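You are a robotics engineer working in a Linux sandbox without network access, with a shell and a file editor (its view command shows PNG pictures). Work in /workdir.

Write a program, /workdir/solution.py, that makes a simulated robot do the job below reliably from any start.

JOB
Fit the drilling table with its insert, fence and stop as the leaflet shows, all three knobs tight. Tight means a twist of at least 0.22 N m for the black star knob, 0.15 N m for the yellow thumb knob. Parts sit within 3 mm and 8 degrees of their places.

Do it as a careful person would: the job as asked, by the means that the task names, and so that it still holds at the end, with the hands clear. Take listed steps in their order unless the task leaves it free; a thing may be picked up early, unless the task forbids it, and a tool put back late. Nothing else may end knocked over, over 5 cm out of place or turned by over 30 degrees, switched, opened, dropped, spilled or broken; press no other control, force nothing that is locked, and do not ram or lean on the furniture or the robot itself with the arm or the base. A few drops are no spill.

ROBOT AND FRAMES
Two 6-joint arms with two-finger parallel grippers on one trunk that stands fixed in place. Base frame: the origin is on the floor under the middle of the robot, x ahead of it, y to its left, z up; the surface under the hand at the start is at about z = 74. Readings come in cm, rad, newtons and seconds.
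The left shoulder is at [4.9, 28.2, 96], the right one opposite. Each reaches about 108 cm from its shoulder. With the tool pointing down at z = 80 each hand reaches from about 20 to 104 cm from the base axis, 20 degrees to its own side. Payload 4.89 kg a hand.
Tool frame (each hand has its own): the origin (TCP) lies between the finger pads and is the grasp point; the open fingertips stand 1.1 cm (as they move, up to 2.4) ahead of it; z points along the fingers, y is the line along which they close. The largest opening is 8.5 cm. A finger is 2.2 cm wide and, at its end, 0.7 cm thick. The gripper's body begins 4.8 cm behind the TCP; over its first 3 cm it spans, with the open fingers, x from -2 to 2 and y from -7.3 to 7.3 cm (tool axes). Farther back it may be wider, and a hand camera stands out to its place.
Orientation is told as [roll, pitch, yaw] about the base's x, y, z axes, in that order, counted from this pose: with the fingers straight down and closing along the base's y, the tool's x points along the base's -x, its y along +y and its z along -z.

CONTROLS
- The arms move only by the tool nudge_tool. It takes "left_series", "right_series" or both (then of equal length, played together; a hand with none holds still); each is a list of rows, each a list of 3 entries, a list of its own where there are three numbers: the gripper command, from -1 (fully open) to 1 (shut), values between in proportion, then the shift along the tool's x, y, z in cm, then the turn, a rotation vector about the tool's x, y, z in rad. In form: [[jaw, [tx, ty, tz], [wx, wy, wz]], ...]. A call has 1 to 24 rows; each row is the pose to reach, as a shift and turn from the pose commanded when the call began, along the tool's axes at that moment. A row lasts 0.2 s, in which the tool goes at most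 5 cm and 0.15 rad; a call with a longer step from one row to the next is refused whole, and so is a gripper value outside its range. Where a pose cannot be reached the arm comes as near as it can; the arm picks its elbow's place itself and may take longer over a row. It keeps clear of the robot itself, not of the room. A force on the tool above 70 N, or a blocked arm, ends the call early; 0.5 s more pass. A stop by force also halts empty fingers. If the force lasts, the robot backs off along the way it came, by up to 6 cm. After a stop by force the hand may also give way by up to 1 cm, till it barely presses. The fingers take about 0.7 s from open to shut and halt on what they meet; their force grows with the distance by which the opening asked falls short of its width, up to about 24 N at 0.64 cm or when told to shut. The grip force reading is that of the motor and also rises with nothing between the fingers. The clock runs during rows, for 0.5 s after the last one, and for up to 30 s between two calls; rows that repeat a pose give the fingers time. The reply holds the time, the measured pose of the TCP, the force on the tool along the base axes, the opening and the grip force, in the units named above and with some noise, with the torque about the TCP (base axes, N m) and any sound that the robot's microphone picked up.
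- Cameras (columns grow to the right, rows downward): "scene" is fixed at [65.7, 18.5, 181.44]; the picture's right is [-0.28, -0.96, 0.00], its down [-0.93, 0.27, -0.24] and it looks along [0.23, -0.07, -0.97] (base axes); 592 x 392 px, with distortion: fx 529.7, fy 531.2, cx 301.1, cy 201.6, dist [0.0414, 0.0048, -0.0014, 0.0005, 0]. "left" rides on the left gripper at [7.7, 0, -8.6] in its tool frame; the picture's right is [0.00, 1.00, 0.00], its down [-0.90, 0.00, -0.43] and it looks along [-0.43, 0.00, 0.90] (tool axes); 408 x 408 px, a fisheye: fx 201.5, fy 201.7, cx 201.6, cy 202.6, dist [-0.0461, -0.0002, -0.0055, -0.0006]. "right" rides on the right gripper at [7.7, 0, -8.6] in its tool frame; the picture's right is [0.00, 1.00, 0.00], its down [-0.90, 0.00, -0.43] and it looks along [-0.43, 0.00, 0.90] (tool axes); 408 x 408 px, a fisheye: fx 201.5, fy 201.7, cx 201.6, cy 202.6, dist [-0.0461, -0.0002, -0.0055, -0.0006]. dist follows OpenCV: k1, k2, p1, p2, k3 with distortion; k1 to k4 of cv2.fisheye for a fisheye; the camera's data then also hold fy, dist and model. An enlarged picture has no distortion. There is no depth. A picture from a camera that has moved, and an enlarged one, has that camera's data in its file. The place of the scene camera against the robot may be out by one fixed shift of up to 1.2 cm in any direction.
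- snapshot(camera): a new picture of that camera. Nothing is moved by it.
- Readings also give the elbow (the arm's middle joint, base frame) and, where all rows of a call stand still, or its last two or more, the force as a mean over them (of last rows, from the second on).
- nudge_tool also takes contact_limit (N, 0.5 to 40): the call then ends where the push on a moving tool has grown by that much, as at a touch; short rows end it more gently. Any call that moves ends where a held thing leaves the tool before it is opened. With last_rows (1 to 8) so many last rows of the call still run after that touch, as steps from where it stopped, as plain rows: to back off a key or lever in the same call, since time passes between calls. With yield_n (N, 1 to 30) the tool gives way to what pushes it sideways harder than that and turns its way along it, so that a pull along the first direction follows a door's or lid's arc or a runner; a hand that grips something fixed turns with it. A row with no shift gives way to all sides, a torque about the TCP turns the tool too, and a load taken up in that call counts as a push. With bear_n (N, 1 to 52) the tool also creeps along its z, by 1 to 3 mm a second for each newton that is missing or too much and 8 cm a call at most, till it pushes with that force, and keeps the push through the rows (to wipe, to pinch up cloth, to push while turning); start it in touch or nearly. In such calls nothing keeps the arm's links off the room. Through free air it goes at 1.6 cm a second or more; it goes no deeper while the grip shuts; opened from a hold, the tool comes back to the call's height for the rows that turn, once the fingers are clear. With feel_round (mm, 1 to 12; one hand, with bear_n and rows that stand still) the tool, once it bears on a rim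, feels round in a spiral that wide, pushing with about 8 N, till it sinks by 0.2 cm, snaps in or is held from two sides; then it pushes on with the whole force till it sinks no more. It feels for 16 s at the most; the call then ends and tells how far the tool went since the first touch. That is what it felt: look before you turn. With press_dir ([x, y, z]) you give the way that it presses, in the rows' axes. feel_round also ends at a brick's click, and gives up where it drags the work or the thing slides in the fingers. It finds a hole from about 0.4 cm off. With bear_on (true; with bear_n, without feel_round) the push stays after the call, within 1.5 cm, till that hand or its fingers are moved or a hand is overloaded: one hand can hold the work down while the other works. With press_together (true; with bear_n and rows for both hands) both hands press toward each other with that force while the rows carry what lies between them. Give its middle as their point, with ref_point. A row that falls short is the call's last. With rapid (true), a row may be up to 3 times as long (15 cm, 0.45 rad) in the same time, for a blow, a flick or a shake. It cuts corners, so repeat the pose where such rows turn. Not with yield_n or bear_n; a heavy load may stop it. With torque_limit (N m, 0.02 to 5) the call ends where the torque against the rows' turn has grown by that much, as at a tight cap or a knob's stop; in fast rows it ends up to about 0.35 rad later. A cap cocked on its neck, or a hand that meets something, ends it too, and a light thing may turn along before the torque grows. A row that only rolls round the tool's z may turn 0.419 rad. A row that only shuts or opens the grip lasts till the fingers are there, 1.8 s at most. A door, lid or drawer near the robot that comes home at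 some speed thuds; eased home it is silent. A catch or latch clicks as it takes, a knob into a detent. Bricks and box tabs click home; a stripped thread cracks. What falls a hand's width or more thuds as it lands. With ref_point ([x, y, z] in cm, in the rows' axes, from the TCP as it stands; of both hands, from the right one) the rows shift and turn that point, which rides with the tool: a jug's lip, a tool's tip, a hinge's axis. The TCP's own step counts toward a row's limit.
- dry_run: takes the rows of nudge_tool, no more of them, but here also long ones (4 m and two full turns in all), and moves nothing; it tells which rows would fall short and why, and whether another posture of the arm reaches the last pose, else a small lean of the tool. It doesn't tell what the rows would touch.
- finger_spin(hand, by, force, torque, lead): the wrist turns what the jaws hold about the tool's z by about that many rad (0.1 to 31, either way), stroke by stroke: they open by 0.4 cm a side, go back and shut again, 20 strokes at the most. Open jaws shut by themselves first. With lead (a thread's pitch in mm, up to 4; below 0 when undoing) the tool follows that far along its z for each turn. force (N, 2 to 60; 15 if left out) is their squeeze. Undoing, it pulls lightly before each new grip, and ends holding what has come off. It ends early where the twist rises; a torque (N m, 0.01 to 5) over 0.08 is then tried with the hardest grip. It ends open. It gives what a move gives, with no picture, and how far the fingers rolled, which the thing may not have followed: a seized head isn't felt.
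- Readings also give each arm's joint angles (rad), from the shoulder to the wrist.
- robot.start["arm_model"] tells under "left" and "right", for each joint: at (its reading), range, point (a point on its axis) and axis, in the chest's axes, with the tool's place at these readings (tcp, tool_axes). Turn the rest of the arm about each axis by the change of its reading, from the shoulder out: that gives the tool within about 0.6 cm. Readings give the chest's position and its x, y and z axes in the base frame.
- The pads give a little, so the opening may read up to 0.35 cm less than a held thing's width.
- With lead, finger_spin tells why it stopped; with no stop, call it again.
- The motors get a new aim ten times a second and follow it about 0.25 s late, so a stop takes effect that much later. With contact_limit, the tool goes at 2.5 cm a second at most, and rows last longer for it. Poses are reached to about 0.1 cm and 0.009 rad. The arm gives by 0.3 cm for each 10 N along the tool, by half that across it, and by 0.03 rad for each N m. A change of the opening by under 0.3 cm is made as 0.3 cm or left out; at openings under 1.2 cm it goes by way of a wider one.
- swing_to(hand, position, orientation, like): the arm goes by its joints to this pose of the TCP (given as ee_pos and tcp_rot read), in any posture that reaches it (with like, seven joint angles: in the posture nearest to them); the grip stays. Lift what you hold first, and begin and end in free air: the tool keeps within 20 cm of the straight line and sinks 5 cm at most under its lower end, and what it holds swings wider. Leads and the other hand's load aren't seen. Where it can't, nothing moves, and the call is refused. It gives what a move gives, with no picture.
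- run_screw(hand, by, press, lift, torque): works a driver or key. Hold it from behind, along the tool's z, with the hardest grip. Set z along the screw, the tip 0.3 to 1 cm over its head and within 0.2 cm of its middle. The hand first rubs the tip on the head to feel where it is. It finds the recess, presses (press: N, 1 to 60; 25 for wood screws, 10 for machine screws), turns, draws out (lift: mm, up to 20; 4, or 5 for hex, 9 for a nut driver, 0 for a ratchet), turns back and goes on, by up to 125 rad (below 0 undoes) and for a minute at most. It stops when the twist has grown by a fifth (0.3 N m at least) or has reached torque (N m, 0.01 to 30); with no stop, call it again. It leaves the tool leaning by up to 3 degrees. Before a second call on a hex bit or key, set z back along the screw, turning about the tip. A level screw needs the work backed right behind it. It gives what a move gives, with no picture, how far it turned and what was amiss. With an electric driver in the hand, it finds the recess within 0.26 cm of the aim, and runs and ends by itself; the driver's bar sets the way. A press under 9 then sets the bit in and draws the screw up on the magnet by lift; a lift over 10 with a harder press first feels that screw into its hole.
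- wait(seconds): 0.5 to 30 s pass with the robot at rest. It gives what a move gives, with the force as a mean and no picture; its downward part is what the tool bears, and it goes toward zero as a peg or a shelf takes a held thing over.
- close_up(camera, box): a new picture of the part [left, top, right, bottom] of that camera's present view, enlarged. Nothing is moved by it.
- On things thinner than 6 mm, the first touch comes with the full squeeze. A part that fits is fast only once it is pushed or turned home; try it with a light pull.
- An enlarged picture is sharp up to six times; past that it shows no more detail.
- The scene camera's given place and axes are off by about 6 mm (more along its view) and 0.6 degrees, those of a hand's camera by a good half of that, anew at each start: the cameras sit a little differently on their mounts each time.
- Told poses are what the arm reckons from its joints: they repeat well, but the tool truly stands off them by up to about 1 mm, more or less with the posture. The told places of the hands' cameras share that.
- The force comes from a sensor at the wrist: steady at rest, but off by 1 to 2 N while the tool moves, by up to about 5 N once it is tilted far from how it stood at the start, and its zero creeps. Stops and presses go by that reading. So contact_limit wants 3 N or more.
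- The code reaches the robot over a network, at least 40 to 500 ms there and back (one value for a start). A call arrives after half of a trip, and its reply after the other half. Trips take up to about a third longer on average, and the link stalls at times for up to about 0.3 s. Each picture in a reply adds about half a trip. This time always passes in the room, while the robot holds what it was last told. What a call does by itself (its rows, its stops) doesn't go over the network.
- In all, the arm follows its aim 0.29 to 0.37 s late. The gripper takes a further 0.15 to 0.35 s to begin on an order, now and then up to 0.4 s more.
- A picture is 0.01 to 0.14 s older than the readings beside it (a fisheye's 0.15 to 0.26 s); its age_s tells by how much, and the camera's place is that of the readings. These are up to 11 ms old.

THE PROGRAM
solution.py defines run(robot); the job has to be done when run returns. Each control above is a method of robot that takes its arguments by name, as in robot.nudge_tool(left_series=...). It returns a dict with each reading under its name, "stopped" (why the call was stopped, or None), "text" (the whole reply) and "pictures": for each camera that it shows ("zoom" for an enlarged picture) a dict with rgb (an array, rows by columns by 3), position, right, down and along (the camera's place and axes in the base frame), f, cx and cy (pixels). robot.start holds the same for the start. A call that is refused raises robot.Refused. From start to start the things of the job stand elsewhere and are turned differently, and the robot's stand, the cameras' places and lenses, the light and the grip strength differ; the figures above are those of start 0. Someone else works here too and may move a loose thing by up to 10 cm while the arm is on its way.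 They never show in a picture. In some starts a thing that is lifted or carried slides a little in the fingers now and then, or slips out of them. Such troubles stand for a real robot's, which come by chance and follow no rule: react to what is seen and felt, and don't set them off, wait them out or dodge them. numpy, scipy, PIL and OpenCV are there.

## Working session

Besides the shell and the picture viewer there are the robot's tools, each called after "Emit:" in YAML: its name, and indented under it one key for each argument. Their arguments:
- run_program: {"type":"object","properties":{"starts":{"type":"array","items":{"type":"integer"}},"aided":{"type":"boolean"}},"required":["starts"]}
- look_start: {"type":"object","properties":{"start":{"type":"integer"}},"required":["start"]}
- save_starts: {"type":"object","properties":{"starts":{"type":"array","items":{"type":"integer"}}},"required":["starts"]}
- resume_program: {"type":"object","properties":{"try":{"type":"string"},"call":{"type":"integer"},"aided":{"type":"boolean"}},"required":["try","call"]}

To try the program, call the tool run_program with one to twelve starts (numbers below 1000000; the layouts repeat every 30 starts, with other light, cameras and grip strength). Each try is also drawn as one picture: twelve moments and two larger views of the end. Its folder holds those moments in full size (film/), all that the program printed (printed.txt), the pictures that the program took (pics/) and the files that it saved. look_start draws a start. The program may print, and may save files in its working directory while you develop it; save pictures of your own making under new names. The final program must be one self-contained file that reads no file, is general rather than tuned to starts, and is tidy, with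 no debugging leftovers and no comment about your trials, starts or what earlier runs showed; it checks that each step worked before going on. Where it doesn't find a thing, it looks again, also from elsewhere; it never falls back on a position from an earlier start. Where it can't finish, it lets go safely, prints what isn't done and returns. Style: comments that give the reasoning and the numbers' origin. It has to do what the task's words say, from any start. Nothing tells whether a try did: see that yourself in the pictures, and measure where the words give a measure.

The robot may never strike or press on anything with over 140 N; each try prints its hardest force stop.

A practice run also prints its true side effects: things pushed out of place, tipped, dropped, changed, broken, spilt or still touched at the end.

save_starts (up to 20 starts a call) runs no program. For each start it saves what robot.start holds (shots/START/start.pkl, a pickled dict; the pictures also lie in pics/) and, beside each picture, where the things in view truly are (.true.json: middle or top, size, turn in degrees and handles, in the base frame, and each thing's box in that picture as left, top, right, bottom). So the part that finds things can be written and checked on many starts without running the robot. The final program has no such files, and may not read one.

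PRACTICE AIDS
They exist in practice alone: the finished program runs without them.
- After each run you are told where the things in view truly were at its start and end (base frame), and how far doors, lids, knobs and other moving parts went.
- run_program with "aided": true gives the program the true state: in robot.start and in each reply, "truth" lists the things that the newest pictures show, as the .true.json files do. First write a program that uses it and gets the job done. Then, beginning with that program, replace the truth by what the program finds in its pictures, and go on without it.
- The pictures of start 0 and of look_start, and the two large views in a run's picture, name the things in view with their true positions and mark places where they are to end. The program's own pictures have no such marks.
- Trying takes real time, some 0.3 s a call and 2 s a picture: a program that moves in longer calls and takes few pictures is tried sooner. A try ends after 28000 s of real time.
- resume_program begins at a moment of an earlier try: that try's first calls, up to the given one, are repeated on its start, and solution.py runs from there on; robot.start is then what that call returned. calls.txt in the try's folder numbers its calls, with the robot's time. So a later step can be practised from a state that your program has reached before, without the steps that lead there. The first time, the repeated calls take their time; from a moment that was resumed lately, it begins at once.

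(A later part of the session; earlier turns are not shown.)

```bash
cd /workdir && sed -n 1,340p src/f_job.py
```

```text
# -------------------------------------------------------------------------------------- job

BOARD_Z, TABLE_Z = BENCH_Z + BOARD_THICKNESS, BENCH_Z + TABLE_THICKNESS
WORK_X = 65.0          # with the table's middle here, either hand reaches every stud upright
HIGHEST_Z = TABLE_Z + PIN_HEIGHT + 2.5                 # of a part's middle
BARE_BENCH = np.array([62.0, 0.0, BENCH_Z])
MOST_YAW = 2.4         # of the tool: the wrist has to be able to turn on from there


def on_bench(points):
    """The part of the bench between its front edge and the leaflet that the arms can get to."""
    return (points[..., 0] > 45) & (points[..., 0] < 106) & (abs(points[..., 1]) < 64)


class Part:
    def __init__(self, shape, T):
        self.shape, self.pose = shape, T
        self.base = None         # what it is fitted to, and moves with
        self.lost = False

    @property
    def middle(self):
        return apply(self.pose, self.shape.middle)

    @property
    def extremes(self):
        return apply(self.pose, self.shape.extremes)


class Bench:
    """Knows where everything is, finds it again, and moves the hands about without touching it."""

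    def __init__(self, robot):
        self.robot, self.scene, self.parts = robot, Camera('scene'), []
        self.left, self.right = self.hands = Hand(robot, 'left'), Hand(robot, 'right')
        self.measured = {}       # which hand has measured a part since anything was last touched

    def others(self, part):
        return [(p.shape, p.pose) for p in self.parts if p is not part and not p.lost]

    def update(self, part, T):
        log('  update', part.shape.name, fmt(T), 'by', np.round((T - part.pose)[:3, 3], 3))
        for p in self.parts:
            if p.base is part:
                self.update(p, T @ inverse(part.pose) @ p.pose)
        part.pose = T

    # ---------------------------------------------------------------------------- moving

    def skyline(self, a, b, margin, load=None):
        """The top of the tallest thing within margin of the level line from a to b."""
        points = np.vstack([p.extremes for p in self.parts if p is not load] + [(*a[:2], BOARD_Z)])
        offsets, way = points[:, :2] - a[:2], (b - a)[:2]
        share = np.clip(offsets @ way / (way @ way + 1e-6), 0, 1)
        return points[norm(offsets - share[:, None] * way, axis=1) < margin, 2].max()

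    def clearance(self, T, opening, part):
        """The least distance from the hand at T to the bench and to all things but the part."""
        boxes, points = gripper_boxes(opening), apply(T, gripper_points(opening))
        gaps = [points[:, 2].min() - BENCH_Z]
        for shape, P in self.others(part):
            if gaps[0] > 0 and norm((P - T)[:3, 3]) < shape.radius + 30:
                local = apply(inverse(T) @ P, shape.extremes)
                gaps.append(shape.distance(apply(inverse(P), points)).min())
                gaps += [box_distance(local, *box).min() for box in boxes]
        return min(gaps)

    def room_round(self, points, part):
        """The least distance from the points to things, other than the part, that stand above their foot."""
        points = points[points[:, 2] > points[:, 2].min() + 0.15]
        return min(shape.distance(apply(inverse(P), points)).min() for shape, P in self.others(part)
                   if apply(P, shape.extremes)[:, 2].max() > points[:, 2].min())

    def travel(self, hand, T):
        """Across and down to T, rising as the way demands: hand and load stay 1.5 cm clear of
        everything known, and no higher, so that a load has not far to fall."""
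        body = gripper_points(hand.opening)
        if hand.load:
            body = np.vstack([body, apply(hand.held, hand.load.shape.extremes)])
        path = [hand.aim] + between(hand.aim, T, 3.0, 0.11)
        below = max(-(body @ P[2, :3]).min() for P in path)
        lean = max(np.sqrt(1 - min(P[2, 2] ** 2, 1)) for P in path)
        margin = (4 + hand.load.shape.radius if hand.load else 12) + 20 * max(lean - 0.3, 0)
        way, height = [], -np.inf
        for A, B in zip(path, path[1:] + [T]):
            height = max(height, self.skyline(A[:3, 3], B[:3, 3], margin, hand.load) + below + 1.5)
            least = min(hand.aim[2, 3], T[2, 3]) if hand.load else A[2, 3]
            way.append(shifted(A, (max(height, least) - A[2, 3]) * UP))
        if way[-1][2, 3] > T[2, 3] + 0.5:        # down among things, which may have been moved
            arrived = hand.go(*way) and hand.go(T, step=0.5, still=2, contact_limit=7)
        else:
            arrived = hand.go(*way, T, still=2)
        if not arrived:
            raise Retry('the %s hand was stopped on its way' % hand.name)

    def park(self, hand):
        """Beside the robot, out of the other arm's way and the scene camera's view."""
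        T = tool_pose((52, 48 * hand.side, 102))
        if norm((hand.aim - T)[:3, 3]) > 1:
            hand.go(shifted(hand.aim, max(0, 94 - hand.aim[2, 3]) * UP), T)

    def use(self, hand):
        self.park(self.right if hand is self.left else self.left)
        return hand

    def hand_for(self, point):
        return self.use(self.left if point[1] > 3 else self.right)

    # --------------------------------------------------------------------------- looking

    def learn_grey(self, view):
        """The camera's tint, from the bare front part of the bench."""
        grid = BARE_BENCH + [(x, y, 0) for x in range(-10, 11, 2) for y in range(-30, 31, 2)]
        view.camera.grey = np.median(view.tint_at(grid), axis=0)
        log('grey', view.camera.name, view.camera.grey)

    def scene_view(self, corner=(0, 0), share=1.0):
        size = np.array(self.robot.start['pictures']['scene']['rgb'].shape[1::-1])
        box = np.r_[corner * size, np.add(corner, share) * size].astype(int).tolist()
        return View(self.robot.close_up(camera='scene', box=box)['pictures']['zoom'], self.scene)

    def overviews(self, first=None):
        """Sets of views of the whole bench: the scene camera's, whole and in overlapping tiles
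        enlarged 2.4 times; then, for as long as more are wanted, the hands' from place to place."""
        for hand in self.hands:
            self.park(hand)
        corners = product((0, 0.29, 0.58), repeat=2)
        yield [self.scene_view()] + [self.scene_view(corner, 0.42) for corner in corners]
        points = [np.array([x, y, BOARD_Z]) for y in (42, 12, -18, -40) for x in (90, 64)]
        if first is not None:
            yield [self.view_of(self.hand_for(first), first, 30, yaw, 16) for yaw in (0.8, -0.8)]
            points.sort(key=lambda point: norm(point - first))
        for point in points:
            yield [self.view_of(self.hand_for(point), point, 36, 0, 24)]

    def view_of(self, hand, point, distance, yaw, radius, lean=0.0):
        """Move so that the camera faces the point, fingertips clear of what is there, and look."""
        for more in (0, 0.15, 0.3, 0.45):
            T = hand.viewpoint(point, distance, yaw, lean + more)
            short = self.skyline(T[:3, 3], T[:3, 3], 8) + 4.0 - T[2, 3]
            T = hand.viewpoint(point, distance + 1.3 * max(short, 0), yaw, lean + more)
            if hand.reaches(T):
                break
        self.travel(hand, T)
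        return hand.look(point, radius)

    def survey(self, wanted):
        """Find the wanted things, each standing upright at about its given height."""
        for hand in self.hands:
            self.learn_grey(self.view_of(self.use(hand), BARE_BENCH + (0, 10 * hand.side, 0), 36, 0, 14))
            self.park(hand)
        whole = self.scene_view()
        self.learn_grey(whole)
        found = [None] * len(wanted)
        for views in self.overviews():
            for k, (shape, z) in enumerate(wanted):
                if found[k] is None:
                    suited = views[:1] if shape.large else views[1:] or views
                    T = find(shape, suited, on_bench, self.others(None), flat(0, 0, z))
                    if T is not None:
                        log('survey', shape.name, fmt(T))
                        found[k] = Part(shape, T)
                        self.parts.append(found[k])
            if all(found):
                break
        else:
            raise Failed('the %s was not found' % wanted[found.index(None)][0].name)
        for T in find_boards(whole, on_bench, self.others(None)):
            risers = [flat(*p.pose[:3, 3], yaw_of(T)) for p in found if p.shape is WASHER and norm((p.pose - T)[:2, 3]) < 16]
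            self.parts += [Part(BOARD, T)] + [Part(RISER, R) for R in risers]
        return found

    def calibrate(self, hand, table):
        """Find how the hand's camera sits: the table must come out the same from every side."""
        self.use(hand).grip(OPEN)
        if table.lost:
            self.seek(table)
        middle, others = apply(table.pose, (-1, 0, 0)), self.others(table)
        views = [self.view_of(hand, middle, 25, yaw, 17, lean)
                 for yaw, lean in ((-1.5, 0), (-0.7, 0.3), (0, 0), (0.7, -0.3), (1.5, 0))]
        hand.camera.mount = np.eye(4)
        T = search(TABLE, views[2], turned_about(TABLE, table.pose, 0.07), 3, others)[0]
        for reach in (1.0, 0.5, 0.2):
            T, matched = refine(TABLE, T, views, LEVEL, reach, others, calibrate=True)
        log('calib', hand.name, fmt(T), matched, np.round(hand.camera.mount[:3, 3], 2), np.round(rotvec(hand.camera.mount[:3, :3]), 4))
        if matched < 0.85:
            hand.camera.mount, table.lost = np.eye(4), True
            raise Retry('the table does not look the same from all sides')
        self.update(table, T)
        self.measured[table] = hand

    def measure(self, hand, part):
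        """Look at a part from two sides; returns whether it is there."""
        shape, others, views, T = part.shape, self.others(part), [], part.pose
        doubt = LEVEL if shape is TABLE or part.base else UPRIGHT
        for yaw, room in ((0.45, 3.5), (-0.45, 1.5)):
            views.append(self.view_of(hand, apply(T, shape.middle), 16 + 0.65 * shape.radius, yaw, shape.radius + room))
            T, worth = search(shape, views[-1], turned_about(shape, T, 0.1), room - 0.5, others, doubt)
            log('  measure', shape.name, fmt(T), 'worth %.2f' % worth)
            if worth < 0.55:
                return False
        for reach in (0.5, 0.15):
            T, matched = refine(shape, T, views, doubt, reach, others)
        if doubt is UPRIGHT:                     # it may have come to rest aslant
            aslant, better = refine(shape, refine(shape, T, views, FREE, 0.5, others)[0], views, FREE, 0.15, others)
            log('  aslant', fmt(aslant), 'matched %.2f' % better)
            if better > matched + 0.06 or (tilt_of(T) > 0.05 and better >= matched):
                T, matched = aslant, better
        log('  measure', shape.name, fmt(T), 'matched %.2f' % matched)
        if matched > 0.68:
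            self.update(part, T)
            self.measured[part] = hand
        return matched > 0.68

    def make_out(self, part, place):
        """Look at a place from three sides for the part, any way up; returns its worth and pose."""
        shape, others, hand, first = part.shape, self.others(part), self.hand_for(place), place
        views, sightings, room = [], [], shape.radius + 4.5
        for yaw in (0, 0.9, -0.9):               # its height is not known until the sight lines cross
            views.append(self.view_of(hand, place, 19 + 0.65 * shape.radius, yaw, room))
            near = likely_places(shape, views[-1], place[2], lambda p: norm(p - place, axis=-1) < room, others, 3)
            near.sort(key=lambda found: 0.03 * norm(found[1] - place) - found[0])
            sightings.append(near[0][1] if near else place)
            place = np.clip(crossing(views, sightings), first - room, first + room)
            place[2] = np.clip(crossing(views, sightings)[2], BENCH_Z + 0.5 * shape.middle[2], HIGHEST_Z)
        T, worth = find_tumbled(shape, views, place, others)
        log('  make out', shape.name, fmt(T), np.round(apply(T, shape.middle), 2), 'from', np.round(first, 1), np.round(place, 1), 'worth %.2f' % worth)
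        if is_twin(shape, T, others):
            return 0.0, T
        if shape is TABLE:
            return worth, flat(*T[:2, 3], TABLE_Z, yaw_of(T))
        # Of the poses that look the same, keep the one nearest to how the part stood.
        flips = [np.eye(3)] + [turn((np.pi, 0, 0))] * (shape in (INSERT, WASHER))
        spins = turns(round(2 * np.pi / (shape.period or 2 * np.pi)))
        alike = [T @ pose(shape.middle, turn((0, 0, a)) @ R) @ pose(-shape.middle) for R in flips for a in spins]
        return worth, max(alike, key=lambda P: 9 * P[2, 2] + np.trace(P[:3, :3].T @ part.pose[:3, :3]))

    def seek(self, part):
        """Find a part that is not where it was: in each overview, the three likeliest new places are
        looked at closely. Places near to where it was last come first."""
        shape, last, tried = part.shape, np.r_[part.middle[:2], TABLE_Z], []
        for hand in self.hands:
            hand.grip(OPEN)
        for views in self.overviews(last):
            places = [found for view in views
                      for found in likely_places(shape, view, TABLE_Z, on_bench, self.others(part), 4)]
            places.sort(key=lambda found: 0.005 * norm(found[1] - last) - found[0])
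            log('  seek', shape.name, [(round(float(p), 2), np.round(q, 0)[:2].tolist()) for p, q in places[:8]])
            best, best_worth, enough = None, 0.68, len(tried) + 3
            for promise, place in places:
                if promise > 0.2 and len(tried) < enough and all(norm(place - p) > 2 for p in tried):
                    tried.append(place)
                    worth, T = self.make_out(part, place)
                    if worth > best_worth:
                        best, best_worth = T, worth
                    if worth > FOUND + 0.06:
                        break
            if best is not None:
                self.update(part, best)
                part.lost = False
                return
        raise Failed('the %s was not found again' % shape.name)

    def locate(self, part, hand=None):
        """Measure a part with the given hand, or else the nearer one; returns that hand."""
        for _ in range(3):
            if part.lost:
                self.seek(part)
            chosen = self.use(hand) if hand else self.hand_for(part.middle)
            if self.measured.get(part) is chosen or self.measure(chosen, part):
                return chosen
            part.lost = True
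        raise Failed('the %s cannot be made out' % part.shape.name)


class Handling(Bench):
    """Picks parts up and puts them down."""

    def can_grip(self, hand, part, grip, lean, room):
        G = grip.tool(part.pose, lean, grip.spare)
        return (abs(tool_yaw(G)) < MOST_YAW and G[2, 2] < -0.38 and self.clearance(G, grip.opening, part) > room
                and hand.reaches(grip.tool(part.pose, lean)))

    def fitting_grip(self, hand, part):
        """The grip and lean that need the least turning, are clear of other things and in reach."""
        fit = FITS[part.shape]
        ways = [(grip, lean) for grip in FITTING_GRIPS[part.shape] for lean in np.arange(0, fit.lean + 0.01, 0.1)]
        ways.sort(key=lambda way: abs(wrap(tool_yaw(way[0].tool(part.pose, 0)) - fit.yaw)) + 2 * way[1])
        if tilt_of(part.pose) < 0.45:
            for room in (0.25, 0.1):
                for grip, lean in ways:
                    if self.can_grip(hand, part, grip, lean, room):
                        return grip, lean
        return None

    def rescue_grip(self, hand, part):
        """A grip and lean, and how the part is then to rest: upright if the hand can lean far enough
        about the closing line (1.15 rad away from its camera, 0.7 towards it), else a quarter turn
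        nearer to that, else merely elsewhere."""
        ways = []
        for (rank, grip), lean in product(enumerate(RESCUE_GRIPS[part.shape]), np.arange(-3.1, 3.15, 0.1)):
            G = grip.tool(part.pose, lean)
            first, roll = np.arctan2(-G[2, 0], -G[2, 2]), np.arcsin(G[2, 1])
            for angle in turns(4):
                last, rest = wrap(lean - angle), DOWN @ turn((0, angle, 0)) @ grip.frame[:3, :3].T
                if -1.15 < min(first, last) and max(first, last) < 0.7 and abs(roll) < 0.8:
                    strain = (first + 0.1) ** 2 + (last + 0.1) ** 2 + 4 * roll ** 2 + 0.05 * abs(tool_yaw(G))
                    ways.append((4 * (1 - rest[2, 2]) + strain + 0.01 * rank, grip, lean, rest))
        for room, (cost, grip, lean, rest) in product((0.25, 0.05), sorted(ways, key=lambda way: way[0])):
            if self.can_grip(hand, part, grip, lean, room):
                log('rescue', part.shape.name, 'cost %.2f lean %.2f' % (cost, lean), RESCUE_GRIPS[part.shape].index(grip), 'to tilt %.2f' % tilt_of(rest))
                return grip, lean, rest
        return None

    def drag(self, hand, part):
        """Bear on a part that cannot be gripped with the shut fingertips, and drag it 4 cm to where it
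        has most room."""
        points, ways = part.extremes, []
        top = points[points[:, 2] > points[:, 2].max() - 0.25].mean(0) + fingertip_reach(SHUT) * UP
        for angle in turns(16):
            ahead = turn((0, 0, angle))[:, 0]
            if on_bench(part.middle + 9 * ahead):
                room = sum(min(self.room_round(points + way * ahead, part), 4) for way in (1, 2, 3, 4))
                ways += [(room - 0.5 * ahead[0] - lead, tool_pose(top + lead * ahead, yaw), 4 * ahead)
                         for lead in (0, 0.7) for yaw in (0, 0.8, -0.8, 1.6, -1.6)]
        for _, T, way in sorted(ways, key=lambda way: -way[0]):
            if all(self.clearance(P, SHUT, part) > 0.1 and hand.reaches(P) for P in (T, shifted(T, way))):
                break
        else:
            raise Failed('there is no way to get at the %s' % part.shape.name)
        log('drag', part.shape.name, np.round(T[:3, 3], 1), np.round(way, 1))
        self.measured.clear()
        part.lost = True
        hand.grip(SHUT)
        self.travel(hand, shifted(T, UP))
        if hand.feel_to(shifted(T, -0.7 * UP)):
            hand.go(shifted(hand.aim, way), step=0.3, bear_n=5)
        hand.rise(6)
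```

```bash
cd /workdir && sed -n 340,665p src/f_job.py
```

```text
        hand.rise(6)

    def pick(self, hand, part, grip, lean):
        """Grip a located part and lift it a little."""
        shape, G = part.shape, grip.tool(part.pose, lean)
        log('pick', shape.name, 'yaw %.2f lean %.2f tilt %.2f' % (tool_yaw(G), lean, tilt_of(G) - np.pi))
        self.measured.clear()
        # The fingers come down between the planes of the two faces, from just above the part.
        way_up = unit(UP - G[2, 1] * G[:3, 1])
        tip = apply(G, (0, 0, fingertip_reach(grip.opening)))
        near = norm(part.extremes - tip, axis=1) < 7
        above = ((part.extremes[near] - tip) @ way_up).max() + 0.8
        hand.grip(grip.opening)
        self.travel(hand, shifted(G, above * way_up))
        T, matched = refine(shape, part.pose, [hand.look(part.middle, shape.radius + 0.7)], LEVEL, 0.3, self.others(part))
        log('  pregrasp matched %.2f' % matched)
        if matched < 0.5:
            raise Retry('the %s has moved' % shape.name)
        self.update(part, T)
        G = grip.tool(T, lean)
        hand.settle_at(shifted(G, above * way_up), 0.06)
        if hand.feel_to(G):
            hand.rise(0.1)
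        short = (hand.tool - G)[:3, 3] @ way_up
        log('  down to', '%.2f' % short)
        if short > grip.spare + 0.15:
            raise Retry('the fingers met something above the %s' % shape.name)
        hand.grip(SHUT)
        if abs(hand.gap - grip.width) > 0.45:
            raise Retry('the fingers closed to %.1f cm on the %s' % (hand.gap, shape.name))
        hand.load, hand.held, hand.width = part, inverse(hand.tool) @ T, hand.gap
        hand.rise(1.5, still=3)
        self.check_hold(hand)

    def check_hold(self, hand):
        """Look how the load sits in the fingers now: it can slide and swing between the pads."""
        part, axes = hand.load, hand.tool[:3, :3]
        shape, before = part.shape, hand.held
        view, others = hand.look(part.middle, shape.radius + 1.2), self.others(part)
        # One picture tells depth poorly, so the part is taken not to have slid unless it shows.
        T, matched = refine(shape, part.pose, [view], (0.3, 0.1, 0.003, 0.003, 0.003, 0.03), 0.25, others, axes)
        pivot = pose((0, 0, fingertip_reach(hand.gap) - 1))
        guesses = [hand.tool @ pivot @ pose((0, 0, slide), turn((0, swing, 0))) @ inverse(pivot) @ before
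                   for slide in (0, 0.4, 0.8, 1.2) for swing in np.linspace(-0.4, 0.4, 17 if shape is FENCE else 7)]
        loose = (0.5, 0.2, 0.5, 0.1, 0.2, 0.1)
        slid, better = max((refine(shape, P, [view], loose, 0.15, others, axes)
                            for P in (T, search(shape, view, guesses, 1.2, others, loose, axes)[0])), key=lambda fit: fit[1])
        change = inverse(T) @ slid
        log('  hold fits %.2f %.2f' % (matched, better), np.round(axes.T @ (slid - T)[:3, 3], 2), np.round(rotvec(slid[:3, :3] @ T[:3, :3].T) @ axes, 3))
        if better > matched + 0.1 or (better > matched - 0.02 and (norm(change[:3, 3]) > 0.2 or tilt_of(change) * shape.radius > 0.15)):
            T, matched = slid, better
        hand.held, part.pose = inverse(hand.tool) @ T, T
        log('  hold', shape.name, np.round((hand.held - before)[:3, 3], 2), np.round(rotvec(hand.held[:3, :3] @ before[:3, :3].T), 3), 'matched %.2f' % matched)
        if matched < 0.45:
            hand.held = before
            hand.play([hand.aim] * 2)            # tells whether it is still there at all
            raise Retry('the %s is not seen well in the fingers' % shape.name)

    def set_down(self, hand, rest=np.eye(3)):
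        """Put the load on a free bit of the bench, turned by rest from upright, and let go."""
        part, places = hand.load, []
        height = BENCH_Z - (part.shape.extremes @ rest[2]).min()
        for x in (62, 70):
            for y in hand.side * np.arange(18, 50, 6):
                for yaw in np.arange(-3, 3.1, 0.5):
                    P = flat(x, y, height, yaw) @ pose(rotation=rest)
                    T = P @ inverse(hand.held)
                    if abs(tool_yaw(T)) < 1.7 and y > -40 and self.skyline(P[:3, 3], P[:3, 3], part.shape.radius + 6, part) <= BOARD_Z:
                        facing = abs(yaw_of(P)) if part.shape in (INSERT, FENCE, STOP) else 0
                        places.append((0.03 * norm((T - hand.tool)[:2, 3]) + abs(tool_yaw(T)) / 2 + facing, T))
        for _, T in sorted(places, key=lambda place: place[0]):
            if self.clearance(shifted(T, 1.5 * UP), hand.gap + 1.5, part) > 0.9 and hand.reaches(T):
                break
        else:
            raise Failed('there is no room to put the %s down' % part.shape.name)
        resting = T @ hand.held
        self.travel(hand, shifted(T, 1.5 * UP))
        self.check_hold(hand)
        hand.go(shifted(resting @ inverse(hand.held), 0.8 * UP))
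        hand.feel_to(shifted(resting @ inverse(hand.held), -0.8 * UP))
        log('  set down', fmt(part.pose), 'left %.2f' % (part.pose[2, 3] - height))
        hand.release(1.5)
        part.pose, part.lost = resting, abs(rest[2, 2] - 1) > 0.01
        hand.go(hand.aim @ pose((0, 0, -3)), step=1.0)
        hand.rise(5)

    def let_go(self):
        """After a mishap: put down what is held, and get the hands up and away from things."""
        self.measured.clear()
        for hand in self.hands:
            try:
                if hand.load:
                    self.set_down(hand)
            except (Retry, Failed) as reason:
                print('And then', reason)
            if hand.load:
                hand.load.lost = True
                hand.feel_to(shifted(hand.aim, (BENCH_Z - hand.aim[2, 3]) * UP))
            if hand.load or hand.aim[2, 3] < 90:
                hand.release(0.8)
                hand.rise(max(90 - hand.aim[2, 3], 3))


class Job(Handling):
    """The steps of the leaflet."""

    def draw_near(self, table):
        """Two fingers spread in the pocket pull on its front wall, either side of the notch. The
        table leaves along its own axis, so that it brushes neither board beside it."""
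        hand = self.locate(table, self.left)
        if table.pose[0, 3] > WORK_X + 3:
            self.measured.clear()
            hand.grip(2.0)
            G = table.pose @ tool_pose((POCKET_X - 1.2, 0, fingertip_reach(2.0) - 1.1))
            self.travel(hand, shifted(G, 1.6 * UP))
            hand.feel_to(G)
            if hand.tool[2, 3] > G[2, 3] + 0.7:
                raise Retry('the fingers missed the pocket')
            pull = (WORK_X - table.pose[0, 3]) * table.pose[:3, 0]
            hand.go(shifted(hand.aim, pull - 0.4 * table.pose[:3, 0]), shifted(hand.aim, pull), step=1.0)
            hand.rise(4)
            self.update(table, shifted(table.pose, pull))
            self.locate(table, hand)
        if table.pose[0, 3] > WORK_X + 3:
            raise Retry('the table did not come along')

    def push_back(self, table):
        """The open fingers push on the table's front edge, which keeps it from turning."""
        hand = self.locate(table, self.left)
        if (inverse(table.pose) @ self.table_home)[0, 3] > 0.25:
            self.measured.clear()
            hand.grip(OPEN)
            fingers = tool_pose((-TABLE_HALF_DEPTH - 1.1, 0, fingertip_reach(OPEN) - 1.6))
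            self.travel(hand, table.pose @ pose((-1, 0, 0)) @ fingers)
            hand.go(table.pose @ fingers, self.table_home @ pose((0.12, 0, 0)) @ fingers, step=0.5, contact_limit=40)
            self.update(table, flat(*(hand.tool @ inverse(fingers))[:2, 3], TABLE_Z, tool_yaw(hand.tool)))
            hand.go(shifted(hand.aim, (-1, 0, 0)), shifted(hand.aim, (-1, 0, 12)))
            self.locate(table, hand)
        log('HOME', fmt(inverse(self.table_home) @ table.pose))
        if (inverse(table.pose) @ self.table_home)[0, 3] > 1:
            raise Retry('the table is not back in its place')

    def seat(self, hand, base, offset):
        """Bring the load to offset on base, straight down from just above where the two meet."""
        part = hand.load
        shape, fit, came = part.shape, FITS[part.shape], yaw_of(part.pose)

        def over(height, standoff=0.0):
            goal = base.pose @ pose(np.add(offset, (-standoff, 0, height)))
            if shape in (WASHER, STAR, THUMB):
                askew = wrap(fit.yaw - tool_yaw(goal @ inverse(hand.held)))
            else:
                askew = shape.period * round(wrap(came - yaw_of(goal)) / shape.period)
            return goal @ flat(0, 0, 0, askew) @ inverse(hand.held)

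        self.travel(hand, over(fit.entry + 1.5, fit.standoff))
        for attempt in range(3):
            T, matched = refine(base.shape, base.pose, [hand.look(base.middle, 20)], LEVEL, 0.6, self.others(base))
            log('  base matched %.2f' % matched, np.round((T - base.pose)[:3, 3], 2), '%.3f' % (yaw_of(T) - yaw_of(base.pose)))
            if matched < 0.5:
                raise Retry('the %s has moved' % base.shape.name)
            if attempt or norm((T - base.pose)[:3, 3]) > 0.2:
                self.update(base, T)
            self.check_hold(hand)
            hand.settle_at(over(fit.entry + 0.4))
            # An edge may catch on the chamfer: first press lightly, then feel round for the hole.
            for help_it in ({}, {'force': 8}, {'force': 8, 'feel_round': 3}):
                if help_it:
                    hand.press_down(**help_it)
                if not help_it or fit.slack / 2 < hand.tool[2, 3] - over(0)[2, 3] < fit.entry - 0.5:
                    hand.feel_to(shifted(hand.aim, (over(-0.2) - hand.aim)[2, 3] * UP))
                if hand.tool[2, 3] - over(0)[2, 3] > fit.slack:
                    self.check_hold(hand)        # it may only have slid down in the fingers
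                left = hand.tool[2, 3] - over(0)[2, 3]
                log('  lowered', shape.name, len(help_it), 'left %.2f' % left, np.round((hand.tool - over(0))[:2, 3], 3))
                if left < fit.slack:
                    hand.release(0.4 if shape is INSERT else 0.8)
                    part.pose = over(0) @ hand.held
                    hand.rise(fit.entry + 2.5)
                    return
            hand.rise(over(fit.entry + 1.5)[2, 3] - hand.aim[2, 3], still=3)
        raise Retry('the %s does not go on' % shape.name)

    def insert_is_home(self, insert, table):
        """An insert in its pocket has no edges of its own to see, so it is pressed home and its height
        is felt, at two opposite corners. 5 N make the arm give by 0.15 cm, which its readings show."""
        hand = self.locate(table, self.left)
        self.measured.clear()
        hand.grip(SHUT)
        for x, y in ((1.2, 1.5), (-1.2, -1.5)):
            G = table.pose @ tool_pose((POCKET_X + x, y, fingertip_reach(0)))
            self.travel(hand, shifted(G, 2 * UP))
            if hand.feel_to(shifted(G, -0.7 * UP)):
                hand.press_down(6)
            proud = hand.tool[2, 3] - G[2, 3]
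            log('  insert proud %.2f' % proud)
            hand.rise(2)
            if abs(proud) > 0.2:
                return False
        insert.pose = table.pose @ flat(POCKET_X, 0, -INSERT_HEIGHT)
        return True

    def in_place(self, part, base, offset, above=0.0):
        """By the job's own measure of 3 mm and 8 degrees; up to above higher will do."""
        T = inverse(base.pose) @ part.pose
        off = T[:3, 3] - offset
        askew = abs(yaw_of(T)) if part.shape in (FENCE, STOP) else 0
        log('PLACE', part.shape.name, np.round(off, 2), 'tilt %.3f askew %.3f' % (tilt_of(T), askew))
        return norm(off[:2]) < 0.3 and -0.3 < off[2] < 0.3 + above and max(tilt_of(T), askew) < np.radians(8)

    def put(self, part, base, offset):
        """One round towards having the part at offset on base; returns whether it is there. A knob
        is there when it stands on its thread."""
        travel = THREADS[part.shape].travel if part.shape in THREADS else 0.0
        if part.shape is INSERT and norm((part.middle - apply(base.pose, offset))[:2]) < 2:
            if self.insert_is_home(part, base):
                return True
            part.lost = True
        if part.lost:
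            self.seek(part)
        if norm((part.middle - apply(base.pose, offset))[:2]) > 4:
            self.worker = self.hand_for(part.middle)
        hand = self.locate(base, self.worker)
        self.locate(part, hand)
        if self.in_place(part, base, offset, travel):
            return True
        way = self.fitting_grip(hand, part)
        if way:
            self.pick(hand, part, *way)
            self.seat(hand, base, np.add(offset, travel * UP))
        elif way := self.rescue_grip(hand, part):
            self.pick(hand, part, *way[:2])
            self.set_down(hand, way[2])
        else:
            self.drag(hand, part)
        return False

    def tighten(self, knob, base, offset):
        """Run a knob that stands on its thread down and tight; then check its twist and its height."""
        shape, thread, hand = knob.shape, THREADS[knob.shape], self.worker
        self.measured.clear()
        # The pads lie on the head's flats, and end at its underside, clear of the fence's wall.
        yaw = wrap(yaw_of(knob.pose), shape.period)
        width = FITTING_GRIPS[shape][0].width
        G = tool_pose((*apply(base.pose, offset)[:2], knob.pose[2, 3] + shape.neck + fingertip_reach(width)), yaw)
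        hand.grip(width + 1.2)
        self.travel(hand, shifted(G, 2 * UP))
        hand.settle_at(shifted(G, 1.8 * UP), 0.04)
        if hand.feel_to(G):
            raise Retry('the fingers met something above the %s' % shape.name)
        for _ in range(5):                       # a call does about 2.7 turns of the 6 that it takes
            hand.spin(thread.torque, thread.pitch)
            if hand.stopped:
                break
        twist = hand.try_twist(0.8 * thread.torque) if hand.stopped else 0.0
        hand.grip(width + 1.5)
        hand.rise(4)
        knob.pose = shifted(knob.pose, (apply(base.pose, offset)[2] - knob.pose[2, 3]) * UP)
        self.locate(base, hand)
        self.locate(knob, hand)
        if twist < 1.15 * thread.tight or not self.in_place(knob, base, offset):
            raise Retry('the %s is not down and tight (%.2f N m)' % (shape.name, twist))

    def fit(self, part, base, offset):
        for _ in range(8):
            if self.put(part, base, offset):
                break
        else:
            raise Failed('the %s could not be fitted' % part.shape.name)
        if part.shape in THREADS:
            self.tighten(part, base, offset)
        part.base, part.lost = base, False
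        part.pose = flat(*part.pose[:2, 3], apply(base.pose, offset)[2], yaw_of(part.pose))

    def attempt(self, step, *arguments):
        for _ in range(6):
            try:
                return step(*arguments)
            except (Retry, self.robot.Refused) as reason:
                print('Trying again:', reason)
                log('RETRY', reason)
                self.let_go()
        raise Failed('trying again did not help')

    def prepare(self):
        """Find everything and bring the table within reach; returns the parts."""
        table, *parts = self.survey(
            [(TABLE, TABLE_Z), (FENCE, BOARD_Z), (STOP, BOARD_Z), (INSERT, BOARD_Z), (THUMB, BOARD_Z)]
            + [(STAR, BOARD_Z)] * 2 + [(WASHER, BOARD_Z + RISER_HEIGHT)] * 2)
        self.attempt(self.calibrate, self.left, table)
        self.table_home, self.worker = table.pose, self.left
        self.attempt(self.draw_near, table)
        self.attempt(self.calibrate, self.right, table)
        return table, *parts

    def run(self, to_do):
        """Work off the list of steps; what is left in it has not been done."""
        table, fence, stop, insert, thumb, star, other_star, washer, other_washer = self.prepare()
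        stop_z = FENCE_HEIGHT - TAB_UNDERSIDE
        for part, base, offset in ((insert, table, (POCKET_X, 0, -INSERT_HEIGHT)),
                                   (fence, table, (STUD_X - HOLE_X, 0, 0)),
                                   (washer, table, (STUD_X, STUD_Y, FOOT_HEIGHT)),
                                   (other_washer, table, (STUD_X, -STUD_Y, FOOT_HEIGHT)),
                                   (star, table, (STUD_X, STUD_Y, FOOT_HEIGHT + WASHER_HEIGHT)),
                                   (other_star, table, (STUD_X, -STUD_Y, FOOT_HEIGHT + WASHER_HEIGHT)),
                                   (stop, fence, (0, PIN_Y, stop_z)),
                                   (thumb, fence, (0, PIN_Y, stop_z + STOP_HEIGHT))):
            self.attempt(self.fit, part, base, offset)
            to_do.pop(0)
        self.attempt(self.push_back, table)
        to_do.pop(0)


def run(robot):
    robot = Watch(robot)
    job = Job(robot)
    robot.job = job
    to_do = ['insert', 'fence', 'left washer', 'right washer', 'left star knob', 'right star knob',
             'stop', 'thumb knob', 'table back in its place']
    try:
        job.run(to_do)
    except (Failed, Retry, robot.Refused) as reason:
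        print('Stopped: %s. Not done: %s.' % (reason, ', '.join(to_do)))
        job.let_go()
    for hand in job.hands:
        job.park(hand)
```

```bash
cd /workdir && cat dev/log.py dev/stress.py dev/t8.py dev/load.py dev/build.sh dev/plan.sh dev/story.sh dev/ed.py; ls runs | tail -30
```

```text
def log(*a):
    with open('log.txt', 'a') as f: print(*a, file=f)
def fmt(T): return '%s yaw %.3f tilt %.3f'%(np.round(T[:3,3],2),yaw_of(T),tilt_of(T))
STRESS = None


class Watch:
    """dev only: reports changes in the truth"""
    def __init__(s, robot):
        s.robot, s.start, s.known, s.n, s.Refused = robot, robot.start, [], 0, robot.Refused
        s.see(robot.start)
    def see(s, r):
        Watch.n = s.n
        if r.get("truth"): Watch.last = r["truth"]
        for t in [t for t in r.get('truth') or [] if 'centre' in t]:
            key=(t['name'],np.array(t['centre']),t.get('tilt',0))
            if not any(k[0]==key[0] and norm(k[1]-key[1])<0.25 and abs(k[2]-key[2])<2 for k in s.known):
                s.known.append(key)
                if s.n: log('   TRUTH #%d'%s.n,t['name'],t['centre'],t.get('yaw'),t.get('tilt',0))
    def __getattr__(s, name):
        def call(**k):
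            r=STRESS(s,k) if STRESS and name=='nudge_tool' else None
            if r is None: r=getattr(s.robot,name)(**k); s.n+=1
            s.see(r)
            if r.get('stopped') and 'as much as was asked' not in r['stopped']: log('   STOP #%d'%s.n,name,r['stopped'])
            return r
        return call


_find_tumbled = find_tumbled
def find_tumbled(shape, views, middle, others):
    import pickle, os
    result = _find_tumbled(shape, views, middle, others)
    if os.path.exists('log.txt') and hasattr(Watch, 'last'):
        pickle.dump(dict(shape=shape.name, middle=middle, others=[(s.name, T) for s, T in others], result=result, truth=Watch.last,
            views=[dict(v.__dict__, image=np.float16(v.image), masks={}, camera=dict(v.camera.__dict__)) for v in views]), open('tumble%04d.pkl' % Watch.n, 'wb'))
    return result


# dev only: let parts go in mid-carry, to practise the recovery
SEED = 2
PLANS = [{'stop': 5}, {'star knob': 3}, {'thumb knob': 5}, {'insert': 5, 'fence': 2}, {'washer': 3}]
_state = {}
def _setup(start):
    if 'rng' not in _state:
        _state['rng'] = np.random.default_rng([SEED, int(abs(start['right_ee_pos'][0])*1000)])
        _state['plan'] = PLAN if PLAN else PLANS[_state['rng'].integers(len(PLANS))]
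        print(_state['plan'])
PLAN = None
def STRESS(s, k):
    _setup(s.start); rng = _state['rng']
    for hand in s.job.hands:
        rows, part = k.get(hand.name+'_series'), hand.load
        if rows and part and _state.get('seating') and norm(rows[-1][1]) > 1:
            left = _state.setdefault(id(part), [_state['plan'].get(part.shape.name, 0)])
            _state['calls'] -= 1
            if left[0] > 0 and _state['calls'] == -1:
                left[0] -= 1
                at = rng.integers(len(rows)); at = max(0, at-2); jaw = max(-1., 1-(hand.gap+1.5)/4.25)
                rows = rows + rows[-1:]*6
                r = s.robot.nudge_tool(**{hand.name+'_series': rows[:at]+[[jaw]+row[1:] for row in rows[at:at+5]][:24-at]})
                s.see(r)
                r = s.robot.nudge_tool(**{hand.name+'_series': [[jaw,[0,0,0],[0,0,0]]]*3}); s.n += 2
                log('DROP', part.shape.name, 'at', r[hand.name+'_ee_pos'])
                hand.opening = hand.gap+1.5
                return dict(r, stopped='the held thing left the tool')
_seat = Job.seat
def _seating(self, *a):
    _state['seating'], _state['calls'] = True, _state['rng'].choice([0, 1], p=[.75, .25])
    try: return _seat(self, *a)
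    finally: _state['seating'] = False
Job.seat = _seating
Job.tighten = lambda self, *a: None
Job.push_back = lambda self, *a: None
NEEDS = {'insert': [], 'fence': ['insert'], 'washer': ['insert', 'fence'], 'star knob': ['insert', 'fence', 'washer'], 'stop': ['insert', 'fence'], 'thumb knob': ['insert', 'fence', 'stop']}
def _lenient(self, step, *a):
    if step.__name__ == 'fit' and not any(a[0].shape.name in NEEDS[n]+[n] for n in _state['plan']): return
    for _ in range(12):
        try:
            return step(*a)
        except (Retry, self.robot.Refused) as reason:
            if 'slipped' not in str(reason): print('Trying again:', reason)
            log('RETRY', reason); self.let_go()
    raise Failed('trying again did not help')
Job.attempt = _lenient
exec(open('/workdir/dev/load.py').read())
log=lambda *a: print(*a)
class H:
    def reaches(s,T): return True
J=Job.__new__(Job)
ax=unit(np.array([92.59,-20.99,76.89])-np.array([94.6,-20.57,76.88]))
R=Rotation.align_vectors([ax],[UP])[0].as_matrix()
star=Part(STAR,pose((94.62,-20.56,76.8),R))
J.parts=[star,Part(STAR,flat(92.6,-28.3,74.9)),Part(BOARD,flat(93,-23,74.9))]
g,lean,rest=J.rescue_grip(H(),star)
G=g.tool(star.pose,lean); print(G.round(2),tool_yaw(G))
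import pickle, time, sys, glob
src=''.join(open(f).read() for f in sorted(glob.glob('/workdir/src/*.py')))+open('/workdir/dev/log.py').read()
exec(compile(src,'src','exec'))
R0=np.diag([-1.,1,-1])
NAMES={'drilling table':TABLE,'drilling insert':INSERT,'drilling fence':FENCE,'fence stop':STOP,'fence washer':WASHER,'black star knob':STAR,'yellow thumb knob':THUMB,'knob board':BOARD,'fence board':BOARD}
def truth_pose(t):
    s=NAMES[t['name']]; yaw=np.radians(t['yaw']+90); x,y,_=t['centre']; z0,z1=t['foot_top_z']
    off={'fence':-2.26,'stop':1.135}.get(s.name,0)
    z=z0+2.5 if s is TABLE else z0
    if s in (STAR,THUMB): yaw+=np.pi/2
    return s,flat(x+off*np.cos(yaw),y+off*np.sin(yaw),z,yaw)
def draw(view,items,scale=1):
    im=cv2.resize(np.clip(view.image,0,255).astype(np.uint8),None,fx=scale,fy=scale,interpolation=cv2.INTER_CUBIC)
    for s,T in items:
        _,px,_=view.edges_of(s,T)
        for u in px: cv2.circle(im,tuple(np.round((u+.5)*scale-.5).astype(int)),0 if scale<2 else 1,(0,255,0),-1)
    return im
def save(name,ims,cols):
    h=max(i.shape[0] for i in ims);w=max(i.shape[1] for i in ims)
    W=np.zeros((h*((len(ims)+cols-1)//cols),w*cols,3),np.uint8)
    for k,i in enumerate(ims): W[k//cols*h:k//cols*h+i.shape[0],k%cols*w:k%cols*w+i.shape[1]]=i
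    cv2.imwrite(name,W[...,::-1])
cd /workdir && cat src/[a-z]_*.py dev/log.py $1 > solution.py && python3 -m py_compile solution.py && wc -l solution.py
cd /workdir && sh dev/build.sh dev/stress.py && sed -i "s/^PLAN = None/PLAN = $1/; s/^SEED = .*/SEED = $2/" solution.py
# story.sh run : condensed account of the recoveries
grep -v '^    \(left\|right\)\|update\|twist\|find \|measure table\|aslant\|survey\|grey\|calib\|base matched\|hold \|  measure .*worth 0.[789]\|  measure .*worth 1\|  measure .*matched [01].[089]\|STOP.*left the tool\|pregrasp matched [01].[0789]\|down to -*0.0\|slipped out\|^PLACE\|  seek\|proud -*0.0' runs/$1/log.txt | awk '/TRUTH/{t[n++]=$0; next} {if($0 ~ /^DROP|make out/ && n) print t[n-1]; n=0; print}' | sed 's/\(make out [a-z ]*\)\[[^]]*\] yaw [^ ]*/\1/; s/ from \(\[[^]]*\]\) \[[^]]*\]/ from \1/' | cut -c1-130
V,H,G,J,A,B='src/c_vision.py','src/d_hand.py','src/e_grips.py','src/f_job.py','src/a_base.py','src/b_shapes.py'
def sub(f,a,b):
    s=open(f).read(); assert s.count(a)==1,(f,s.count(a),a); open(f,'w').write(s.replace(a,b))
def cut(f,a,b,new):
    s=open(f).read(); i=s.index(a); j=s.index(b,i+1) if b else len(s); open(f,'w').write(s[:i]+new+s[j:])
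022_start11
022_start12
022_start13
022_start14
022_start15
022_start16
022_start17
022_start18
022_start19
022_start8
022_start9
023_start10
023_start12
023_start14
023_start15
023_start4
023_start8
024_start14
025_start14
026_start30
026_start31
026_start32
026_start33
027_start34
027_start35
027_start36
028_start37
028_start38
028_start39
028_start40
```

```bash
cd /workdir && sh dev/story.sh 028_start37 | head -70; echo; sh dev/story.sh 028_start38 | head -60
```

```text
pick insert yaw 1.48 lean 0.00 tilt -0.00
  lowered insert 0 left 0.04 [-0.008  0.018]
pick fence yaw 1.48 lean 0.00 tilt -0.00
  lowered fence 0 left -0.05 [-0.002  0.022]
pick washer yaw -0.00 lean 0.20 tilt -0.20
  lowered washer 0 left 0.67 [0.022 0.048]
pick washer yaw -0.00 lean 0.00 tilt -0.00
  lowered washer 0 left 0.49 [ 0.025 -0.023]
  measure star knob [ 91.49 -27.1   74.83] yaw -0.446 tilt 0.000 worth 0.01
  make out star knob  tilt 1.197 [ 86.76 -21.95  76.45] from [ 86.6 -23.3  76.5] worth 0.83
rescue star knob cost 0.86 lean -0.70 11 to tilt 0.00
pick star knob yaw -0.69 lean -0.70 tilt -0.50
  set down [ 70.05 -17.94  74.21] yaw 0.522 tilt 0.005 left 0.21
pick star knob yaw -0.52 lean 0.00 tilt -0.00
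   TRUTH #362 black star knob [71.1, 4.2, 80.0] -73.0 0
DROP star knob at [71.79, 15.27, 88.43]
  make out star knob  tilt 0.034 [70.96  4.28 80.17] from [73.2  3.6 76.5] worth 0.89
pick star knob yaw -0.24 lean 0.00 tilt -0.03
   TRUTH #411 black star knob [71.1, 4.2, 81.5] -74.0 0
DROP star knob at [71.71, 15.24, 88.63]
  make out star knob  tilt 0.035 [71.03  4.37 80.17] from [73.3  3.7 76.5] worth 0.87
pick star knob yaw -0.27 lean 0.00 tilt -0.04
DROP star knob at [71.48, 12.53, 88.63]
  make out star knob  tilt 0.026 [70.99  4.45 80.11] from [73.1  3.8 76.5] worth 0.91
pick star knob yaw -0.33 lean 0.00 tilt -0.03
  lowered star knob 0 left 0.01 [-0.004  0.084]
pick star knob yaw 0.52 lean 0.10 tilt -0.10
   TRUTH #561 black star knob [92.1, -17.5, 76.4] -172.0 69
DROP star knob at [84.96, -11.95, 81.36]
  make out star knob  tilt 1.199 [ 92.07 -17.42  76.5 ] from [ 92.7 -18.6  76.5] worth 0.85
rescue star knob cost 0.98 lean -0.90 11 to tilt 0.00
pick star knob yaw -1.42 lean -0.90 tilt -0.30
  set down [ 69.7  -18.04  74.13] yaw 0.521 tilt 0.031 left 0.13
pick star knob yaw 0.52 lean 0.00 tilt -0.00
   TRUTH #652 black star knob [62.7, -12.3, 76.0] 15.0 180
DROP star knob at [71.2, -1.94, 86.32]
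  make out star knob  tilt 3.137 [ 62.75 -12.26  76.09] from [ 63.3 -14.   76.5] worth 0.81
rescue star knob cost 8.03 lean 3.10 1 to tilt 3.14
pick star knob yaw -0.27 lean 3.10 tilt -0.04
  down to 0.32
  set down [ 62.02 -18.04  78.12] yaw 0.868 tilt 3.139 left 0.02
  make out star knob  tilt 3.136 [ 61.98 -18.01  76.12] from [ 62.4 -19.7  76.5] worth 0.80
rescue star knob cost 8.02 lean 3.10 1 to tilt 3.14
pick star knob yaw 0.01 lean 3.10 tilt -0.04
  down to 0.33
  set down [ 61.96 -17.99  78.12] yaw -3.073 tilt 3.139 left 0.02
  make out star knob  tilt 3.136 [ 61.93 -17.98  76.06] from [ 62.4 -19.7  76.5] worth 0.78
  make out star knob  tilt 1.802 [ 85.6  -12.21  76.42] from [ 83.8 -11.6  76.5] worth 0.23
  make out star knob  tilt 0.023 [71.73 18.15 81.17] from [74.5 17.2 76.5] worth 0.83
rescue star knob cost 8.02 lean 3.10 1 to tilt 3.14
pick star knob yaw -0.00 lean 3.10 tilt -0.04
  down to 0.26
  set down [ 61.96 -18.01  78.15] yaw 2.642 tilt 3.139 left 0.05
  make out star knob  tilt 3.137 [ 61.98 -18.01  76.03] from [ 62.4 -19.7  76.5] worth 0.82
rescue star knob cost 8.02 lean 3.10 1 to tilt 3.14
pick star knob yaw -0.01 lean 3.10 tilt -0.04
  down to 0.31
  set down [ 62.01 -18.03  78.13] yaw 1.183 tilt 3.137 left 0.03
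  make out star knob  tilt 3.136 [ 61.99 -18.04  76.09] from [ 62.4 -19.7  76.5] worth 0.81
rescue star knob cost 8.02 lean 3.10 1 to tilt 3.14
pick star knob yaw -0.01 lean 3.10 tilt -0.04
  down to 0.29
  set down [ 61.98 -17.96  78.14] yaw -0.107 tilt 3.140 left 0.04
  make out star knob  tilt 3.134 [ 61.97 -17.96  76.12] from [ 62.4 -19.7  76.5] worth 0.79
  make out star knob  tilt 1.850 [ 87.75 -13.4   68.83] from [ 83.8 -11.6  76.5] worth 0.00
  make out star knob  tilt 0.025 [71.74 18.14 81.16] from [74.5 17.2 76.5] worth 0.87
rescue star knob cost 8.02 lean 3.10 1 to tilt 3.14
pick star knob yaw -0.00 lean 3.10 tilt -0.03
  down to 0.32
  set down [ 61.97 -17.96  78.13] yaw 2.566 tilt 3.137 left 0.03

pick insert yaw 1.62 lean 0.00 tilt -0.00
  lowered insert 0 left 0.04 [0.03  0.018]
pick fence yaw 1.63 lean 0.00 tilt -0.00
  lowered fence 0 left 0.08 [0.011 0.   ]
pick washer yaw -0.00 lean 0.20 tilt -0.20
  lowered washer 0 left 0.68 [0.052 0.009]
pick washer yaw -0.00 lean 0.00 tilt -0.00
  lowered washer 0 left 0.52 [-0.003 -0.002]
pick star knob yaw 0.41 lean 0.10 tilt -0.10
   TRUTH #287 black star knob [76.1, 11.3, 76.0] -117.0 0
DROP star knob at [71.3, 18.73, 88.48]
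  make out star knob  tilt 0.018 [76.04 11.34 76.08] from [77.3 10.7 76.5] worth 0.94
pick star knob yaw 0.06 lean 0.00 tilt -0.02
   TRUTH #336 black star knob [77.4, -4.7, 75.5] 144.0 69
DROP star knob at [71.36, 18.61, 88.54]
  make out star knob  tilt 1.190 [77.44 -4.67 75.51] from [78.2 -4.4 76.5] worth 0.89
rescue star knob cost 4.68 lean -0.10 12 to tilt 1.57
pick star knob yaw -0.07 lean -0.10 tilt -0.38
  down to 0.19
  set down [ 70.03 -17.97  75.77] yaw 0.003 tilt 1.569 left -0.09
  make out star knob  tilt 1.570 [ 69.9  -15.87  75.94] from [ 71.2 -15.3  76.5] worth 0.89
rescue star knob cost 4.11 lean 1.50 3 to tilt 1.57
pick star knob yaw 1.57 lean 1.50 tilt -0.06
  set down [ 70.   -18.01  75.9 ] yaw -1.579 tilt 1.569 left 0.04
  make out star knob  tilt 1.562 [ 72.03 -18.    75.93] from [ 74.  -18.1  76.5] worth 0.84
rescue star knob cost 4.03 lean 1.50 3 to tilt 1.57
pick star knob yaw -0.01 lean 1.50 tilt -0.06
  set down [ 70.02 -18.    75.87] yaw -1.569 tilt 1.569 left 0.01
  make out star knob  tilt 1.564 [ 72.03 -18.02  75.91] from [ 74.  -18.1  76.5] worth 0.84
rescue star knob cost 4.03 lean 1.50 3 to tilt 1.57
pick star knob yaw -0.00 lean 1.50 tilt -0.06
  set down [ 70.01 -18.01  75.95] yaw -1.573 tilt 1.572 left 0.09
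  make out star knob  tilt 1.563 [ 72.04 -18.03  75.93] from [ 74.  -18.1  76.5] worth 0.85
rescue star knob cost 4.03 lean 1.50 3 to tilt 1.57
pick star knob yaw -0.00 lean 1.50 tilt -0.06
  set down [ 69.99 -17.95  75.88] yaw -1.573 tilt 1.572 left 0.02
  make out star knob  tilt 1.565 [ 72.   -17.97  75.88] from [ 73.8 -18.   76.5] worth 0.86
rescue star knob cost 4.03 lean 1.50 3 to tilt 1.57
pick star knob yaw -0.00 lean 1.50 tilt -0.06
  set down [ 69.98 -18.    75.88] yaw -1.568 tilt 1.571 left 0.02
  make out star knob  tilt 1.565 [ 71.97 -18.01  75.89] from [ 73.8 -18.   76.5] worth 0.87
rescue star knob cost 4.03 lean 1.50 3 to tilt 1.57
pick star knob yaw -0.00 lean 1.50 tilt -0.06
  set down [ 70.   -17.98  75.96] yaw -1.577 tilt 1.572 left 0.10
  make out star knob  tilt 1.561 [ 72.05 -18.01  75.92] from [ 74.  -18.1  76.5] worth 0.83
rescue star knob cost 4.03 lean 1.50 3 to tilt 1.57
pick star knob yaw -0.00 lean 1.50 tilt -0.06
  set down [ 70.01 -17.98  75.92] yaw -1.573 tilt 1.573 left 0.06
```

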